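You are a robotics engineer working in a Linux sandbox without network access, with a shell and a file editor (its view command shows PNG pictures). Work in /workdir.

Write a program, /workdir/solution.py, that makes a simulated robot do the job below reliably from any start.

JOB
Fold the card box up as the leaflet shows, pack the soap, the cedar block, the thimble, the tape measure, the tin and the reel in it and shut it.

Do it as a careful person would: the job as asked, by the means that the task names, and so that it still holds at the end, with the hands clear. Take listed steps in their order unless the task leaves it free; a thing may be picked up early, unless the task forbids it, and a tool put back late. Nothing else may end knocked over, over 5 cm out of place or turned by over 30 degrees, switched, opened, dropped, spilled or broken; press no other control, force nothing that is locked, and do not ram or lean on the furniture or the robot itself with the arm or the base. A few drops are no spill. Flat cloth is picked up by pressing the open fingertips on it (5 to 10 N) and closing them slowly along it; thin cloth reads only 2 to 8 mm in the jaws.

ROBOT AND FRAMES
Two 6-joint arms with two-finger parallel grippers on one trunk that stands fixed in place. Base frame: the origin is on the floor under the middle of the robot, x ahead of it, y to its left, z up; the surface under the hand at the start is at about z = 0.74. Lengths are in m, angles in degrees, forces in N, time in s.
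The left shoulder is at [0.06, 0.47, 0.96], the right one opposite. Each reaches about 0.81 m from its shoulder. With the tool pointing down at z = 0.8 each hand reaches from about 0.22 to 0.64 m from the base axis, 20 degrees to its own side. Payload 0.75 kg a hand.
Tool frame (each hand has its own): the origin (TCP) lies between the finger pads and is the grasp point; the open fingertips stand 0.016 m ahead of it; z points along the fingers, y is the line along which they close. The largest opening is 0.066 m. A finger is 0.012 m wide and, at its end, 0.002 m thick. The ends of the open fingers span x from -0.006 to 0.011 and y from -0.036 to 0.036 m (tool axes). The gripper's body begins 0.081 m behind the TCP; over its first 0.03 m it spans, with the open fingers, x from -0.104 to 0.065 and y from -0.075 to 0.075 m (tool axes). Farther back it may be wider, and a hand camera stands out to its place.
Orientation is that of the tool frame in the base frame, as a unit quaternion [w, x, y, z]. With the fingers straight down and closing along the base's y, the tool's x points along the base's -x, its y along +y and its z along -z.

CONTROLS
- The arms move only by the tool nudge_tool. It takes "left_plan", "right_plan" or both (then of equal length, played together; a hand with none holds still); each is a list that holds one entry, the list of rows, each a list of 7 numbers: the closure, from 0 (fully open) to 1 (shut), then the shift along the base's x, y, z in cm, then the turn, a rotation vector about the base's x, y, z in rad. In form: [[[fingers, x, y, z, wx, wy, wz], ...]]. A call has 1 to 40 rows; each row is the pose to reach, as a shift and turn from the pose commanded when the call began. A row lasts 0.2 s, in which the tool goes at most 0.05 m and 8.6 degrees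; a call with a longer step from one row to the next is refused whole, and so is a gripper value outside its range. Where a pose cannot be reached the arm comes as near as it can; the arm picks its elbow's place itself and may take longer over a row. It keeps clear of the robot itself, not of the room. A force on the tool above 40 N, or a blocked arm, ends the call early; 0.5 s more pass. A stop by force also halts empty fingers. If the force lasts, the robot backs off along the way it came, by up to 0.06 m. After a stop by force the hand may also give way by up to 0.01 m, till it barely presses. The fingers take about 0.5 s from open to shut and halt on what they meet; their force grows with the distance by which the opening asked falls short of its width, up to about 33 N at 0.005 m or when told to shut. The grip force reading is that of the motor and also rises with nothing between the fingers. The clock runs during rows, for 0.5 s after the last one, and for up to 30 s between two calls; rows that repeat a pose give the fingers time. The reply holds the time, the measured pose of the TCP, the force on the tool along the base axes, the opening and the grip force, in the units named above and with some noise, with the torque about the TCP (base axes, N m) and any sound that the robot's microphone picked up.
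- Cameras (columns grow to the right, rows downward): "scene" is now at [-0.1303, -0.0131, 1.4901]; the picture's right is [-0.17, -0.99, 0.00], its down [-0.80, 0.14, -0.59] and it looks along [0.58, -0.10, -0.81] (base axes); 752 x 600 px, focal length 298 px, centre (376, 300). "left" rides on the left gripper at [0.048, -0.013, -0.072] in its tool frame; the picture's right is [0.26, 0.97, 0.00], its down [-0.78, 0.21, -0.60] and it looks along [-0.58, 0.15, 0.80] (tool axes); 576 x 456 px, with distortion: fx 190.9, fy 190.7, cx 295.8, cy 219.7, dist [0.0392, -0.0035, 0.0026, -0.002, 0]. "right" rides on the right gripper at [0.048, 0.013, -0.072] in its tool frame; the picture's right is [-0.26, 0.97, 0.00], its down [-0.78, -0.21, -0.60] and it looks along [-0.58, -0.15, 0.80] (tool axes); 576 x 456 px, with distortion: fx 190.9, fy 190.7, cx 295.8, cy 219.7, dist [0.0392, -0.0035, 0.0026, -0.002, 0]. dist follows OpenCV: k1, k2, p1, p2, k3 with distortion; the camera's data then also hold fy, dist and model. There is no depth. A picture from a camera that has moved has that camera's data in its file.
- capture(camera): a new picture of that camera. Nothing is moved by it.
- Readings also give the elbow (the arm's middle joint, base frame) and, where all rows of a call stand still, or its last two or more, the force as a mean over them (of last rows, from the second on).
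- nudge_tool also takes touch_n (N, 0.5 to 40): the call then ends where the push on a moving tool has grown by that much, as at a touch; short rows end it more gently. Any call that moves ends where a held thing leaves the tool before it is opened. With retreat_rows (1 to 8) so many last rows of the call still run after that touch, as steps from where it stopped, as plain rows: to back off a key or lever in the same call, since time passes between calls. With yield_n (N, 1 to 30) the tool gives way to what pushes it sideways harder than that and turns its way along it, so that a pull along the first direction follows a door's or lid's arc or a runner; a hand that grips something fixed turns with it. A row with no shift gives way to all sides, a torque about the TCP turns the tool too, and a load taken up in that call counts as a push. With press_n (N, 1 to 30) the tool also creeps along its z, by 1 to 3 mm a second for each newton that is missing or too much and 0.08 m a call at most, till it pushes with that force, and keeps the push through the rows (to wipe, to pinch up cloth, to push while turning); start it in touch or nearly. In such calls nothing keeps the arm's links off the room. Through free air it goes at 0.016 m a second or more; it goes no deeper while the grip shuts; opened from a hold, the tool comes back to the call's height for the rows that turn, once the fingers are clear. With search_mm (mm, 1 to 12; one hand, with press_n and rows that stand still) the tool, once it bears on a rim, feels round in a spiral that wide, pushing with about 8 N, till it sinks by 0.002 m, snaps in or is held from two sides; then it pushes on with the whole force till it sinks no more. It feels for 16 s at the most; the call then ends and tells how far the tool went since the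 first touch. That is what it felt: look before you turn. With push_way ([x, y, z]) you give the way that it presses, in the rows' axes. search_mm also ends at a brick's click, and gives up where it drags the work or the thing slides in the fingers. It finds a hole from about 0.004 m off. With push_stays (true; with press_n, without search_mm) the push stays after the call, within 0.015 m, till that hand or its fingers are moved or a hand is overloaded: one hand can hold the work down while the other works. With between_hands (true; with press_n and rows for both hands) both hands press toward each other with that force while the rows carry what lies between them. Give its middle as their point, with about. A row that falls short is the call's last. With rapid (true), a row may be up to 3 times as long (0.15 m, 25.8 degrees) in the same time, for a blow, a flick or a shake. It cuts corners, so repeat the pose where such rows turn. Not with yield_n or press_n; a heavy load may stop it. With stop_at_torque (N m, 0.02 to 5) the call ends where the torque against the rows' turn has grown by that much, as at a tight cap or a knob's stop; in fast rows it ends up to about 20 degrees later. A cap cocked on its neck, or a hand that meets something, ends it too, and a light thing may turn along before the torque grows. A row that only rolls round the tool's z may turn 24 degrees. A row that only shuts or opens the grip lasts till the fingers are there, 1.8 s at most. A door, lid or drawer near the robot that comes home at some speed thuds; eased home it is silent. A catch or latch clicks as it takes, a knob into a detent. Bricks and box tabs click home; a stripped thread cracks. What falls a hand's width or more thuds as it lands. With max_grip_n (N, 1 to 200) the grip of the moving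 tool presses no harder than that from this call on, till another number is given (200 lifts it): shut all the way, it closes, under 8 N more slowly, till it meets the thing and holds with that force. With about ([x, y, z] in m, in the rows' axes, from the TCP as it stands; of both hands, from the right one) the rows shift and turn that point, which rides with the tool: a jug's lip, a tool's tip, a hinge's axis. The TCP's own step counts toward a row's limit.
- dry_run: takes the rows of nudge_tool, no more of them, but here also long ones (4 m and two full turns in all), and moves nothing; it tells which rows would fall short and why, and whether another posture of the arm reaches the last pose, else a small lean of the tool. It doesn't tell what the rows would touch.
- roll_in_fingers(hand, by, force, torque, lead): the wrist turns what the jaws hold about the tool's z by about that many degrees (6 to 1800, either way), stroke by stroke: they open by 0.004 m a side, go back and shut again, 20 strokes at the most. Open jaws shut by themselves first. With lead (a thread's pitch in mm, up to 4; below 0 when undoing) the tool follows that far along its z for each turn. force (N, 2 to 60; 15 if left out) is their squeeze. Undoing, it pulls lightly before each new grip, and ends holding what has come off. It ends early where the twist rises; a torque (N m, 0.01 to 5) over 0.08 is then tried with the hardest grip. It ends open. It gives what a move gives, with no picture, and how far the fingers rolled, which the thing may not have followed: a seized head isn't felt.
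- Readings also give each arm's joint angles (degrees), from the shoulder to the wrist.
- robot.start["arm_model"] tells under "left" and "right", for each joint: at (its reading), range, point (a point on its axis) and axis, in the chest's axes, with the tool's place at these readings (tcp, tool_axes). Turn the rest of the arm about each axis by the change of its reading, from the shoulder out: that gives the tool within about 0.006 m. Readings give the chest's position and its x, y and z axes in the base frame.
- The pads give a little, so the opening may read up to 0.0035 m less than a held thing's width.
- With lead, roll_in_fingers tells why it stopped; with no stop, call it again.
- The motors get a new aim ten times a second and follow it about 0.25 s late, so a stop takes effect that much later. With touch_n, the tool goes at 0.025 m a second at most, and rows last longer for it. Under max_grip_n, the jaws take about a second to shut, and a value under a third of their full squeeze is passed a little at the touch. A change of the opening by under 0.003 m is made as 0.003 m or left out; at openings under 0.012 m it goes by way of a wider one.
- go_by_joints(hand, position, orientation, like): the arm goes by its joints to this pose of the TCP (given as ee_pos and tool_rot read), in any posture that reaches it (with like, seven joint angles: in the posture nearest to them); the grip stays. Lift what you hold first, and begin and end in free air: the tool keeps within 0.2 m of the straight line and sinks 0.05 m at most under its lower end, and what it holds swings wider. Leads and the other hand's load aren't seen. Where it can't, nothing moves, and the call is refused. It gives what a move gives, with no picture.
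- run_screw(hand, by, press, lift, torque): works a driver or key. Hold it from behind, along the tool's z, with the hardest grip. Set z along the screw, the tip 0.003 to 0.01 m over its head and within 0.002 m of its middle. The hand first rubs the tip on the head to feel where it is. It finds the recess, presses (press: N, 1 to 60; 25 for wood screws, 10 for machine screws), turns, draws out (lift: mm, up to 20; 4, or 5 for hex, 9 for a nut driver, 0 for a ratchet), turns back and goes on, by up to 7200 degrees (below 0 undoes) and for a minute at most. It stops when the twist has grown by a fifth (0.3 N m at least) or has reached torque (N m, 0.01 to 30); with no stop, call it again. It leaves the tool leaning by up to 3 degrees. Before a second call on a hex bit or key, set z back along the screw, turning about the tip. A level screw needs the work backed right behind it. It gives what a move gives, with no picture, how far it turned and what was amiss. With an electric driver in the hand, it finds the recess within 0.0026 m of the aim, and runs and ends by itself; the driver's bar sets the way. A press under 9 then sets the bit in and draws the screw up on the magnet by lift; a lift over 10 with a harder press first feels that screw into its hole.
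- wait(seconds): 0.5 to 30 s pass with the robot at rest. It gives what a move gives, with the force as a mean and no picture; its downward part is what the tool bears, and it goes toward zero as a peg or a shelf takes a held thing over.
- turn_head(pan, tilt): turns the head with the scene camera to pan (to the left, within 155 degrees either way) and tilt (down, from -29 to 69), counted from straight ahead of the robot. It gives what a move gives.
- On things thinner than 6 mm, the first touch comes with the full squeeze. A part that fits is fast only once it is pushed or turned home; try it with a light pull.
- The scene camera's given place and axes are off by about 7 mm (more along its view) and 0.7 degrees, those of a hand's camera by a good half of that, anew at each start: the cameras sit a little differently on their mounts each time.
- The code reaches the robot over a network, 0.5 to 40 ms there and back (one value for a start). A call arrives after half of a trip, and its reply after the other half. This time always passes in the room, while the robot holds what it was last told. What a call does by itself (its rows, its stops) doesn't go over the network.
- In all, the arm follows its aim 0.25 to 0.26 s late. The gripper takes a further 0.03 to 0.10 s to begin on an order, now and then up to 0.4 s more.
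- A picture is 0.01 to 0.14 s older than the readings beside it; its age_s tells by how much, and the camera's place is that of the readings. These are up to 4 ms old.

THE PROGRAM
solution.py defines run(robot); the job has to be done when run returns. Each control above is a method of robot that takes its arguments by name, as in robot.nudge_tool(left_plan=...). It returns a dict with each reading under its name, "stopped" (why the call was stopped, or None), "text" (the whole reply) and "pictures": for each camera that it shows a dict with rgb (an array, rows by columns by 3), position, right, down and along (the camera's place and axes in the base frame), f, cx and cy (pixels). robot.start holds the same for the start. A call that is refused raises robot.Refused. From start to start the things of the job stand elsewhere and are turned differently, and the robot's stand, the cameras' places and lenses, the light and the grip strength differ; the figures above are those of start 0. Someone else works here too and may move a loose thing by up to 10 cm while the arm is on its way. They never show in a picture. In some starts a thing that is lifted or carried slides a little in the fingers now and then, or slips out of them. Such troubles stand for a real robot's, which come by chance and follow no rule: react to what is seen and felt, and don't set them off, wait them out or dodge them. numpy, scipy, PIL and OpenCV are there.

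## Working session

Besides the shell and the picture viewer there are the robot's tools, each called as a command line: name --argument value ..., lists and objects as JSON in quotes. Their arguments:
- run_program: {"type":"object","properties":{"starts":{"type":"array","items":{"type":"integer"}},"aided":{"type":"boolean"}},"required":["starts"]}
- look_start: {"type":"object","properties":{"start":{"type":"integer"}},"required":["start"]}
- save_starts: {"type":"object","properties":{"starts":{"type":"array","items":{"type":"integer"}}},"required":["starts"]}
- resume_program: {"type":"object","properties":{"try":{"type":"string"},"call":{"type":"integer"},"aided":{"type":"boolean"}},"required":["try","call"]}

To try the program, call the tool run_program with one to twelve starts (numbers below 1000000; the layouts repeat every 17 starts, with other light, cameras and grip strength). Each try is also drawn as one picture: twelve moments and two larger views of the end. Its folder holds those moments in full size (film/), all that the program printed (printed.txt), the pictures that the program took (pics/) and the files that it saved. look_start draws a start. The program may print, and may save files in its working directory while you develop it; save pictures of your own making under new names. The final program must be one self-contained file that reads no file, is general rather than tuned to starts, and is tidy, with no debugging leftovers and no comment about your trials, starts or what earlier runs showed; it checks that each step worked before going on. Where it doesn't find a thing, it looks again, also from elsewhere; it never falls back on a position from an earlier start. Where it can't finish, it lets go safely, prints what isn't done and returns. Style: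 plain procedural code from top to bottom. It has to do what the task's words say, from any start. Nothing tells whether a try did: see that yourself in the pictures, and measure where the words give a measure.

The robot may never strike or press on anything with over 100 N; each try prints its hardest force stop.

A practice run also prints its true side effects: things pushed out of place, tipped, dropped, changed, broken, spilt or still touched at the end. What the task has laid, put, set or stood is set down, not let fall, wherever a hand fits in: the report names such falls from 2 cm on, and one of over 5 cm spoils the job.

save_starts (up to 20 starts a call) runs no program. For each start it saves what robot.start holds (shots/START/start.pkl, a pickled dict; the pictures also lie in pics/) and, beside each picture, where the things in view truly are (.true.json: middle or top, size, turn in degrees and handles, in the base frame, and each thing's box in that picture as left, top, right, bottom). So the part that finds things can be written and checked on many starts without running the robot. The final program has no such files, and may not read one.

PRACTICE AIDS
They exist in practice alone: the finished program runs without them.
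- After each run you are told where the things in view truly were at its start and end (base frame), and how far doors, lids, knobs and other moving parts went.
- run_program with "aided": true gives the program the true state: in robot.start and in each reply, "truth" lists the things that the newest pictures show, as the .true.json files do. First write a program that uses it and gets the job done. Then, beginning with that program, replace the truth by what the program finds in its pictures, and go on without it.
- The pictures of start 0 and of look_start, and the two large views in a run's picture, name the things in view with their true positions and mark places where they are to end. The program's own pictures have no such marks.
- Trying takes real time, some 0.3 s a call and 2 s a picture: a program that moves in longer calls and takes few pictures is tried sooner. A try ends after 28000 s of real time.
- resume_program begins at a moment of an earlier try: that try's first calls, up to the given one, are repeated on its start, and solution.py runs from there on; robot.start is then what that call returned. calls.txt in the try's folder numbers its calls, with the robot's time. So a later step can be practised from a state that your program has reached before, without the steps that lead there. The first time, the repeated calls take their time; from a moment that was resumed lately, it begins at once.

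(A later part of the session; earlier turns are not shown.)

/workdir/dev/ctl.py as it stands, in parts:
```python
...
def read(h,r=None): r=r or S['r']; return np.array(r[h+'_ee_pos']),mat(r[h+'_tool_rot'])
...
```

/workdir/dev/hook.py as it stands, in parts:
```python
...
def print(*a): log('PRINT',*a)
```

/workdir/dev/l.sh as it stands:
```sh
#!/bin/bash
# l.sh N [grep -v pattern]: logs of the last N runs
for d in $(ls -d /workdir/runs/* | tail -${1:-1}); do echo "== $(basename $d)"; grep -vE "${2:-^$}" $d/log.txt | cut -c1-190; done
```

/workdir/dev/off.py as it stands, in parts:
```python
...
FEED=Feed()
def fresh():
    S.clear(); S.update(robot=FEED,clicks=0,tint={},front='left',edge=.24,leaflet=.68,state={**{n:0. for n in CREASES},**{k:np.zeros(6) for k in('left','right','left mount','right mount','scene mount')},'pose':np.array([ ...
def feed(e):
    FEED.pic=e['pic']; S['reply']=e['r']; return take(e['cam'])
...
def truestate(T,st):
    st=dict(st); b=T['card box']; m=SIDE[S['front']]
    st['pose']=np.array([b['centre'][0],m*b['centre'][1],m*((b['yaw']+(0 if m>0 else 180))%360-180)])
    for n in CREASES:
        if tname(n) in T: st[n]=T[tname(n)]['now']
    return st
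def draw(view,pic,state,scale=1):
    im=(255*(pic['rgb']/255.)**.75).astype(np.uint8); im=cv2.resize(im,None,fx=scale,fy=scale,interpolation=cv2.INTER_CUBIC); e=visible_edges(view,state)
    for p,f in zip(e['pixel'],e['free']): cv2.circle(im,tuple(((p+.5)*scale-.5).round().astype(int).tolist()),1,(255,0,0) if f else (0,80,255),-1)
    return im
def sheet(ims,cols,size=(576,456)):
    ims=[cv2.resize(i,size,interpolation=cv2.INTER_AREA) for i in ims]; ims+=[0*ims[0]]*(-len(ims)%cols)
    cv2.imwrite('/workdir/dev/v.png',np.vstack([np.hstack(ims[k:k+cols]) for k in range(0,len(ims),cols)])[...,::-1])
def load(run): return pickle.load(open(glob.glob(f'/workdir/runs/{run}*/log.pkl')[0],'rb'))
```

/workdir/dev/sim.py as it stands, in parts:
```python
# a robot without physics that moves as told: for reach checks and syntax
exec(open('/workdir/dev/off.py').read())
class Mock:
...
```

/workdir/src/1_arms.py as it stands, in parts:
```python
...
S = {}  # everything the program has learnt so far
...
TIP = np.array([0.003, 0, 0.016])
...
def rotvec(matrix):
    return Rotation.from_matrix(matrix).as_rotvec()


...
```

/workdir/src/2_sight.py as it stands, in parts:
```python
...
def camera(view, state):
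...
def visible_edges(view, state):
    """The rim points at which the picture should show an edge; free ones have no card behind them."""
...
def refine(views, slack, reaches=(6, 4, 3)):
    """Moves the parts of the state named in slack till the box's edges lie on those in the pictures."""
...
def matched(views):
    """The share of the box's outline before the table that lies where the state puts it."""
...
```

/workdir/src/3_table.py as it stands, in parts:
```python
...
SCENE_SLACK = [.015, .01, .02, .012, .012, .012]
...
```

```bash
cd /workdir; dev/l.sh 5
```

```text
== 069_start0
28 31s calibrated 0.420 0.043 -36.5 err -5 -4 -0.5 | 
28 31s [-0.42   0.162 -0.292  2.193  1.141  4.991] [-0.234  0.06   0.112 -0.487  2.001 -3.16 ] [-0.008 -0.006 -0.004 -0.011 -0.001 -0.004] 0.234 0.624 37.71296048164368
28 31s MARK cal
29 31s locate tin scene [   0.441    0.257 -154.588] err [-4.9 -5.1]   
29 31s locate tape measure scene [  0.51   -0.261 132.119] err [-8.1 -2.9]   
29 31s locate thimble scene [  0.707  -0.423 144.112] err [-13.9   0.8]   
35 39s locate soap left [   0.526    0.327 -147.957] err [-5.  -6.7] 0  
38 45s 
  File "solution.py", line 929, in carry
    move({hand: path[2:-1] + [(path[-1][0] + .02 * UP,)]}, loaded=True)
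    ~~~~^^^^^^^^^^^^^^^^^^^^^^^^^^^^^^^^^^^^^^^^^^^^^^^^^^^^^^^^^^^^^^^
  File "solution.py", line 221, in move
    rows[hand].append((command(hand, q[hand], push), grip))
                       ~~~~~~~^^^^^^^^^^^^^^^^^^^^^
  File "solution.py", line 144, in command
    raise RuntimeError(f'a joint of the {hand} arm is at its end')
RuntimeError: a joint of the left arm is at its end
== 069_start1
28 31s calibrated 0.413 -0.011 15.3 err -5 0 -0.7 | 
28 31s [ 0.186  0.146 -0.292  0.403  0.494  3.598] [-0.98  -0.432  0.403  3.574  1.106 -0.707] [ 0.001 -0.    -0.006 -0.005  0.014 -0.003] 0.231 0.636 38.81181621551514
28 31s MARK cal
29 31s locate cedar block scene [  0.413  -0.493 134.57 ] err [-8.5  2.4] 0  
29 31s locate tape measure scene [ 0.529 -0.479 76.195] err [-12.1   2.2]   
29 31s locate thimble scene [  0.29   -0.307 125.667] err [-8.6  5.9]   
33 37s locate soap left [  0.489   0.214 138.71 ] err [-0.6 -2.2] -1  
39 44s locate soap left [  0.486   0.216 139.494] err [-3.6 -0.2] -1  
52 66s locate reel left [   0.335    0.228 -163.651] err [-0.4  0.3]   
65 86s locate tin left [  0.645   0.113 156.008] err [-0.9 -2.2]   
70 92s locate tin left [   0.649    0.113 -171.612] err [ 3.  -1.7]   
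86 115s locate thimble right [ 0.292 -0.307 92.471] err [-6.9  5.7]   
98 132s locate cedar block scene [  0.413  -0.492 134.839] err [-8.2  2.6] 0  
98 132s locate tape measure scene [ 0.529 -0.479 67.441] err [-12.1   2.2]   
98 132s locate thimble scene [  0.288  -0.397 119.2  ] err [-10.2   6.6]   
98 132s True 148.78260612487793
== 069_start13
28 31s calibrated 0.455 0.069 -14.1 err 8 -6 -0.1 | 
28 31s [-0.625  0.122 -0.602  3.58  -2.315  0.467] [ 0.431 -0.027  0.427 -2.049 -2.743  0.105] [ 0.003 -0.002 -0.001 -0.01   0.002  0.003] 0.240 0.702 39.380558490753174
28 31s MARK cal
29 31s locate soap scene [ 0.514  0.407 96.055] err [ 9.3 -6.2] -5  
29 31s locate reel scene [   0.657    0.088 -176.259] err [14.  -4.7]   
29 31s locate tin scene [   0.299    0.386 -135.861] err [ 9.9 -7.3]   
29 31s locate cedar block scene [ 0.368 -0.333 48.456] err [10.8 -5.3] -1  
29 31s Traceback (most recent call last):
  File "solution.py", line 1038, in run
    mark('cal'); log(clear_table(),time.time()-t)
                     ~~~~~~~~~~~^^
  File "solution.py", line 964, in clear_table
    set_aside(name)
    ~~~~~~~~~^^^^^^
  File "solution.py", line 950, in set_aside
    raise RuntimeError(f'the {name} is out of reach')
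RuntimeError: the reel is out of reach
== 069_start6
28 31s calibrated 0.445 0.076 -11.7 err -7 3 0.3 | 
28 31s [-0.317 -0.102  0.311  1.947  1.187  0.162] [ 0.986 -0.307  0.662 -2.781  1.174  1.671] [-0.002  0.003  0.003  0.001  0.007  0.008] 0.273 0.630 39.57008361816406
28 31s MARK cal
29 31s locate soap scene [   0.421    0.314 -144.366] err [-6.6 -4. ] -1  
29 31s locate tin scene [   0.384    0.409 -140.811] err [-7.8 -5.9]   
29 31s locate tape measure scene [ 0.691 -0.366 73.13 ] err [-11.7  -2.9]   
29 31s locate thimble scene [  0.476  -0.32  135.026] err [-10.8   0.8]   
32 37s locate soap left [   0.421    0.315 -142.909] err [-7.2 -2.6] 0  
44 57s locate reel left [   0.338    0.306 -175.839] err [-4.6 -1.9]   
47 64s ~~~~~~~~~~^^
  File "solution.py", line 964, in clear_table
    set_aside(name)
    ~~~~~~~~~^^^^^^
  File "solution.py", line 949, in set_aside
    if not carry(name, hand, lambda: plan_carry(name, hand, parking_places(name, hand)[:30:2], 0, .04)):
           ~~~~~^^^^^^^^^^^^^^^^^^^^^^^^^^^^^^^^^^^^^^^^^^^^^^^^^^^^^^^^^^^^^^^^^^^^^^^^^^^^^^^^^^^^^^^
  File "solution.py", line 927, in carry
    raise RuntimeError(f'the {name} is not in the fingers')
RuntimeError: the reel is not in the fingers
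== 069_start9
28 31s calibrated 0.479 -0.013 -9.3 err 2 -6 -0.3 | 
28 31s [ 0.221  0.039 -0.246  1.817 -2.484  3.501] [-0.378  0.219 -0.047 -0.871  0.563 -5.473] [-0.003  0.001  0.003  0.009 -0.005 -0.006] 0.336 0.738 37.82291507720947
28 31s MARK cal
29 31s locate soap scene [  0.475   0.273 106.562] err [ 5.4 -6.2] 0  
29 31s locate reel scene [   0.559    0.224 -166.179] err [ 8.7 -5.5]   
29 31s locate tin scene [   0.655    0.223 -162.665] err [ 2.9 -8.1]   
35 39s locate soap left [  0.475   0.275 106.593] err [ 4.7 -3.6] 0  
49 60s locate reel left [   0.559    0.222 -171.721] err [ 8.7 -8.1]   
66 82s locate tin left [   0.661    0.222 -175.916] err [ 8.6 -9.4]   
78 100s locate cedar block right [  0.652  -0.234 110.032] err [ 0.4 -7.3] 0  
96 124s locate soap scene [   0.469    0.401 -177.727] err [ 6.5 -6.9] 1  
96 124s locate reel scene [   0.569    0.404 -155.807] err [10.5 -4.7]   
96 124s locate tin scene [   0.617    0.451 -147.095] err [ 4.3 -9.1]   
96 124s True 140.41799402236938
```

```bash
cd /workdir; cat >> dev/off.py <<'E'
def dv(run): return [pickle.load(open(f,'rb')) for f in sorted(glob.glob(f'/workdir/runs/{run}*/dv/*.pkl'))]
def dv1(run,n):
    f=min(glob.glob(f'/workdir/runs/{run}*/dv/*.pkl'),key=lambda f:abs(int(f[-8:-4])-n)); return pickle.load(open(f,'rb'))
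def adopt(e): S.update(e['S']); S['state']=dict(S['state']); S['robot']=FEED
E
cat > /tmp/t6.py <<'E'
exec(open('/workdir/dev/off.py').read()); np.set_printoptions(precision=2)
for st in(0,1,6,9,13):
    L=dv(f'069_start{st}/../069_start{st}' if 0 else f'069_start{st}'+'' ) if st!=1 else [pickle.load(open(f,'rb')) for f in sorted(glob.glob('/workdir/runs/069_start1/dv/*.pkl'))]
    fresh(); adopt(L[11]); views=[feed(e) for e in L[:11]]; T={t['name']:t for e in L[:11] for t in e['truth']}
    S['state']['pose']=truestate(T,S['state'])['pose']
    arm=np.radians([1,1,1,3,3,3])
    for k in range(2): refine(views,{'pose':[.0004,.0004,.4],'left':arm,'right':arm,'scene mount':SCENE_SLACK},(12,6,4,3))
    print(st,np.degrees(S['state']['left']),np.degrees(S['state']['right']),S['state']['left mount']*1000,S['state']['right mount']*1000)
    base=dict(S['state']); W=[]
    for v in views[1:]:
        S['state']=dict(base); k=v['name']+' mount'; refine([v],{k:np.repeat([.005,.02],3)},(4,3,3)); 
        a,b=camera(v,base),camera(v,S['state']); t=lambda c:c[0]+c[1]@(v['axes'].T@(TIP-v['place'])); W.append(np.r_[1000*(t(b)-t(a)),np.degrees(rotvec(b[1]@a[1].T))])
    print(np.array(W).T[:3])
E
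python3 /tmp/t6.py
```

```text
0 [-0.92  0.24 -0.4   2.12  1.19  4.81] [-0.31  0.93 -1.17 -0.61  2.36 -3.12] [-6.89  0.78  2.15 -1.09 -3.28 -3.03] [ 0.71  3.23 -2.13  0.25 -0.45 -2.81]
[[-0.11  1.04  1.22 -0.35  2.58 -0.86  1.37 -0.17  0.65  0.91]
 [-0.14  0.72  2.71 -0.25  2.89  1.29  0.71 -1.47  1.07 -0.9 ]
 [-0.48 -0.47 -0.02 -0.95  0.5   0.73  0.72  0.17  0.5  -0.58]]
1 [-0.1   0.59 -0.97  0.29  0.72  3.57] [-1.31  0.01 -0.21  3.52  1.31 -1.01] [ 4.32 -6.84  1.44 -2.23 -2.2   1.33] [-5.52 -2.5   4.49 -7.72  0.35  8.  ]
[[ 0.48 -0.33  2.34 -0.18  0.34  1.41 -1.05  1.5  -0.97  0.4 ]
 [ 0.9   2.03 -0.83  0.08  0.06  0.48  0.03 -0.97  0.24 -2.09]
 [-1.44  0.67  0.16 -0.16  0.93 -0.3  -0.04  0.68  0.66 -0.36]]
6 [-0.93  0.22 -0.17  1.88  1.36  0.06] [ 0.75  0.72 -0.82 -2.99  1.59  1.41] [-1.76  1.7   0.75 -4.29 -1.97 -0.09] [11.33 -1.93 -4.82 -3.56  1.01  3.14]
[[ 1.21 -1.4   1.79 -0.95  0.61  1.09  0.97  0.9   0.77  0.57]
 [ 0.16 -0.58  0.05  0.33 -0.32  0.16 -0.21  0.39 -0.11 -2.53]
 [-0.32  0.84  0.75  0.5   0.38 -1.    1.58  1.3   1.04 -0.47]]
9 [ 0.06 -0.85  1.    1.93 -2.8   3.62] [ 0.12  0.56 -0.57 -0.9   0.69 -5.33] [ 0.01  1.94  7.1   0.18 -1.07 -3.66] [ 4.71  1.18 -0.33  1.41  3.36  1.29]
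[[-1.32  0.36  1.9  -0.52 -0.62  0.34  0.31  1.03  1.25  0.12]
 [-0.62  0.69  3.1   0.02 -0.49  0.57  0.36  1.92 -0.66  0.54]
 [ 0.82 -1.28  0.05 -1.3  -1.92 -0.15  1.47  0.97  1.63 -0.62]]
13 [-0.5  -1.25  1.33  3.77 -2.82  0.73] [ 1.26 -0.05  0.47 -2.02 -2.8   0.45] [-0.6   0.66 -0.78  0.34 -6.07 -7.57] [-2.59  0.08  6.83 -3.76  1.46  4.55]
[[-1.57 -0.74 -0.13  0.02 -0.78 -0.1  -1.31  0.4  -0.9  -0.12]
 [-2.02  2.85  1.29  3.64 -0.14 -0.73  0.85  0.38  0.86  1.53]
 [ 0.81 -2.   -1.68 -0.77 -1.22 -0.9  -0.31  0.22  0.88  0.43]]
```

```bash
cd /workdir; cat >> dev/off.py <<'E'
def dv(run): return [pickle.load(open(f,'rb')) for f in sorted(glob.glob(f'/workdir/runs/{run}/dv/*.pkl'))]
def dv1(run,n):
    f=min(glob.glob(f'/workdir/runs/{run}/dv/*.pkl'),key=lambda f:abs(int(f[-8:-4])-n)); return pickle.load(open(f,'rb'))
E
cat > /tmp/t6.py <<'E'
exec(open('/workdir/dev/off.py').read()); np.set_printoptions(precision=2); ims=[]
for st in(0,13):
    L=dv(f'069_start{st}')
    fresh(); adopt(L[11]); views=[feed(e) for e in L[:11]]; T={t['name']:t for e in L[:11] for t in e['truth']}
    S['state']['pose']=truestate(T,S['state'])['pose']
    arm=np.radians([1,1,1,3,3,3])
    for k in range(2): refine(views,{'pose':[.0004,.0004,.4],'left':arm,'right':arm,'scene mount':SCENE_SLACK},(12,6,4,3))
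    base=dict(S['state'])
    for v,e in zip(views[1:],L[1:]):
        S['state']=dict(base); k=v['name']; refine([v],{k:arm*2},(4,3,3))
        if k=='left' and st==13: ims.append(draw(v,e['pic'],base))
        print(st,k[0],np.round(np.degrees(v['joints'])),np.degrees(S['state'][k]),v['place']*1000,e['pic']['age_s'],'%.2f'%matched([v]),len(visible_edges(v,S['state'])['free']))
sheet(ims,3)
E
python3 /tmp/t6.py
```

```text
0 l [ 39.   5. 117.  24.  34.  24.] [-0.99  0.2  -0.02  2.78  0.68  3.99] [ 49.08 -14.01 -71.87] 0.039 0.99 154
0 l [ 42.  26.  90.  27.  48. -63.] [-1.51  0.47 -0.45  3.1   1.56  3.33] [ 47.11 -13.44 -71.79] 0.023 1.00 170
0 l [  34.   25.   98.   47.   45. -134.] [-1.54  0.24 -0.25  2.44  1.64  3.94] [ 47.16 -12.45 -71.81] 0.046 0.98 174
0 l [  26.   24.  113.   74.   46. -122.] [-0.91  0.4  -0.28  2.59  1.18  4.08] [ 47.56 -13.46 -71.37] 0.043 1.00 205
0 l [ 66.  22. 102. -37.  31.  99.] [-1.88 -0.26  0.09  3.79  0.33  2.6 ] [ 49.43 -13.99 -72.4 ] 0.033 0.98 160
0 r [ 39.   5. 117.  23.  35.  24.] [ 0.32  0.85 -1.41 -1.98  2.48 -1.6 ] [ 47.83  12.62 -72.07] 0.023 0.92 173
0 r [ 42.  26.  90.  27.  48. -63.] [-0.38  1.11 -1.61 -0.6   2.59 -3.1 ] [ 48.8   12.54 -72.54] 0.031 1.00 177
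0 r [  34.   24.   98.   47.   44. -134.] [-0.59  0.69 -0.67 -0.07  2.38 -4.09] [ 48.74  12.55 -72.23] 0.03 1.00 166
0 r [  26.   24.  113.   75.   45. -122.] [-0.09  0.92 -1.65 -1.5   2.22 -1.8 ] [ 48.53  12.53 -72.3 ] 0.017 1.00 254
0 r [ 66.  22. 102. -36.  32.  99.] [-0.72  0.71 -0.68 -0.23  1.68 -4.  ] [ 48.19  12.52 -71.88] 0.017 1.00 144
13 l [ 39.   5. 117.  24.  35.  24.] [ 0.17 -1.43  1.39  2.84 -3.25  1.93] [ 48.57 -13.73 -71.6 ] 0.113 0.97 185
13 l [ 42.  26.  90.  26.  48. -63.] [-0.87 -1.55  2.41  4.77 -3.49 -0.45] [ 47.29 -13.08 -71.69] 0.123 1.00 161
13 l [  34.   24.   98.   47.   45. -134.] [-0.82 -1.21  1.77  4.47 -2.82 -0.36] [ 47.4  -12.35 -71.82] 0.111 1.00 160
13 l [  26.   24.  113.   74.   46. -122.] [-1.19 -1.28  2.06  4.91 -2.4  -1.57] [ 47.52 -13.53 -71.48] 0.104 1.00 198
13 l [ 66.  22. 102. -37.  32.  99.] [-0.18 -1.2   1.83  1.71 -3.3   3.17] [ 48.85 -13.95 -72.2 ] 0.122 0.95 218
13 r [ 39.   5. 117.  24.  35.  24.] [ 1.09 -0.03  0.65 -1.5  -2.87 -0.29] [ 47.92  12.62 -71.89] 0.124 0.99 189
13 r [ 42.  26.  90.  27.  48. -63.] [ 1.7  -0.23  0.76 -2.7  -3.28  1.53] [ 48.22  12.5  -72.2 ] 0.11 1.00 184
13 r [  34.   25.   98.   47.   45. -134.] [ 1.33 -0.05  0.31 -2.42 -2.72  0.79] [ 48.89  12.74 -72.31] 0.108 1.00 170
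13 r [  26.   24.  113.   74.   46. -121.] [ 1.68 -0.47  0.73 -2.2  -3.44  0.08] [ 48.87  12.44 -72.12] 0.125 1.00 302
13 r [ 66.  22. 102. -37.  31. 100.] [ 1.34  0.21 -0.25 -1.09 -2.13 -0.1 ] [ 48.1   12.64 -72.11] 0.119 0.98 188
```

View /workdir/dev/v.png

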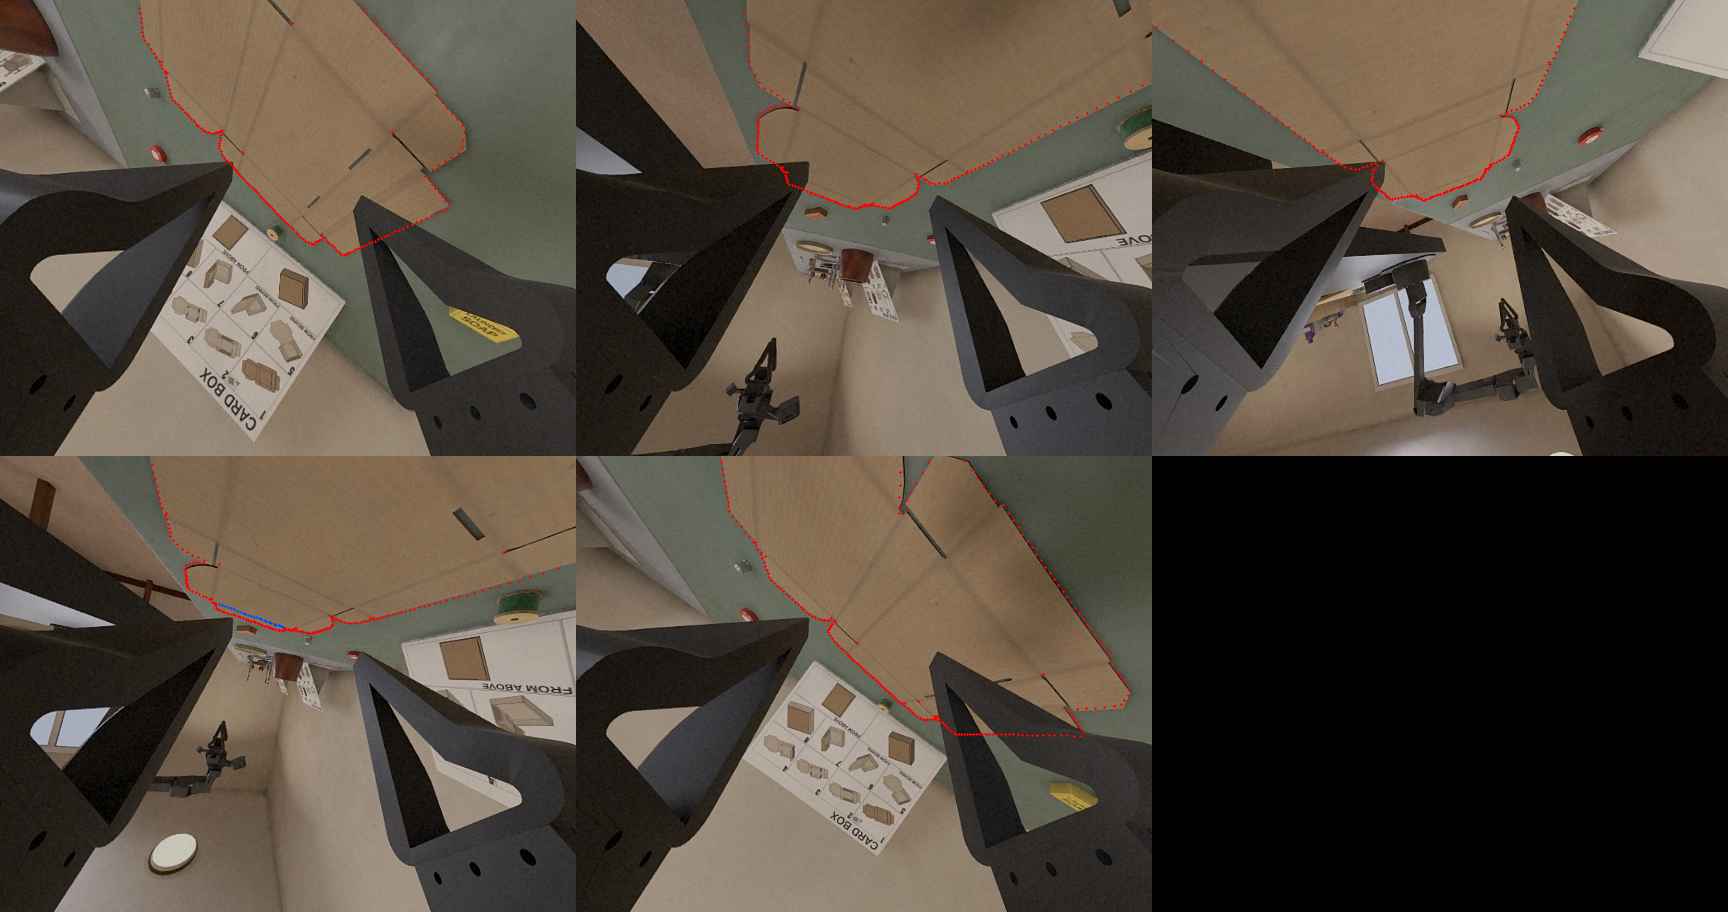

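```bash
cd /workdir; wc -l src/*.py dev/*.py
```

```text
   244 src/1_arms.py
   345 src/2_sight.py
   110 src/3_table.py
   106 src/4_about.py
   162 src/5_things.py
    10 src/8_main.py
    68 dev/cal1.py
    21 dev/cal2.py
   153 dev/ctl.py
    16 dev/e1.py
    18 dev/e2.py
    20 dev/e3.py
    25 dev/e4.py
    23 dev/e5.py
    15 dev/e6.py
    25 dev/e7.py
    32 dev/e8.py
    46 dev/e9.py
    21 dev/fing.py
    44 dev/fing2.py
   152 dev/fold.py
    56 dev/hook.py
    13 dev/kin.py
    18 dev/kinlib.py
    66 dev/lib0.py
    92 dev/lid.py
    28 dev/lookt.py
    13 dev/m1.py
    27 dev/m2.py
    45 dev/mock.py
    14 dev/model.py
    38 dev/off.py
    19 dev/pn.py
    13 dev/pv.py
    14 dev/pw.py
    36 dev/rect.py
     3 dev/rs.py
    23 dev/sag.py
    17 dev/sheet.py
    31 dev/sim.py
     1 dev/st.py
    13 dev/top.py
     6 dev/x.py
  2242 total
```

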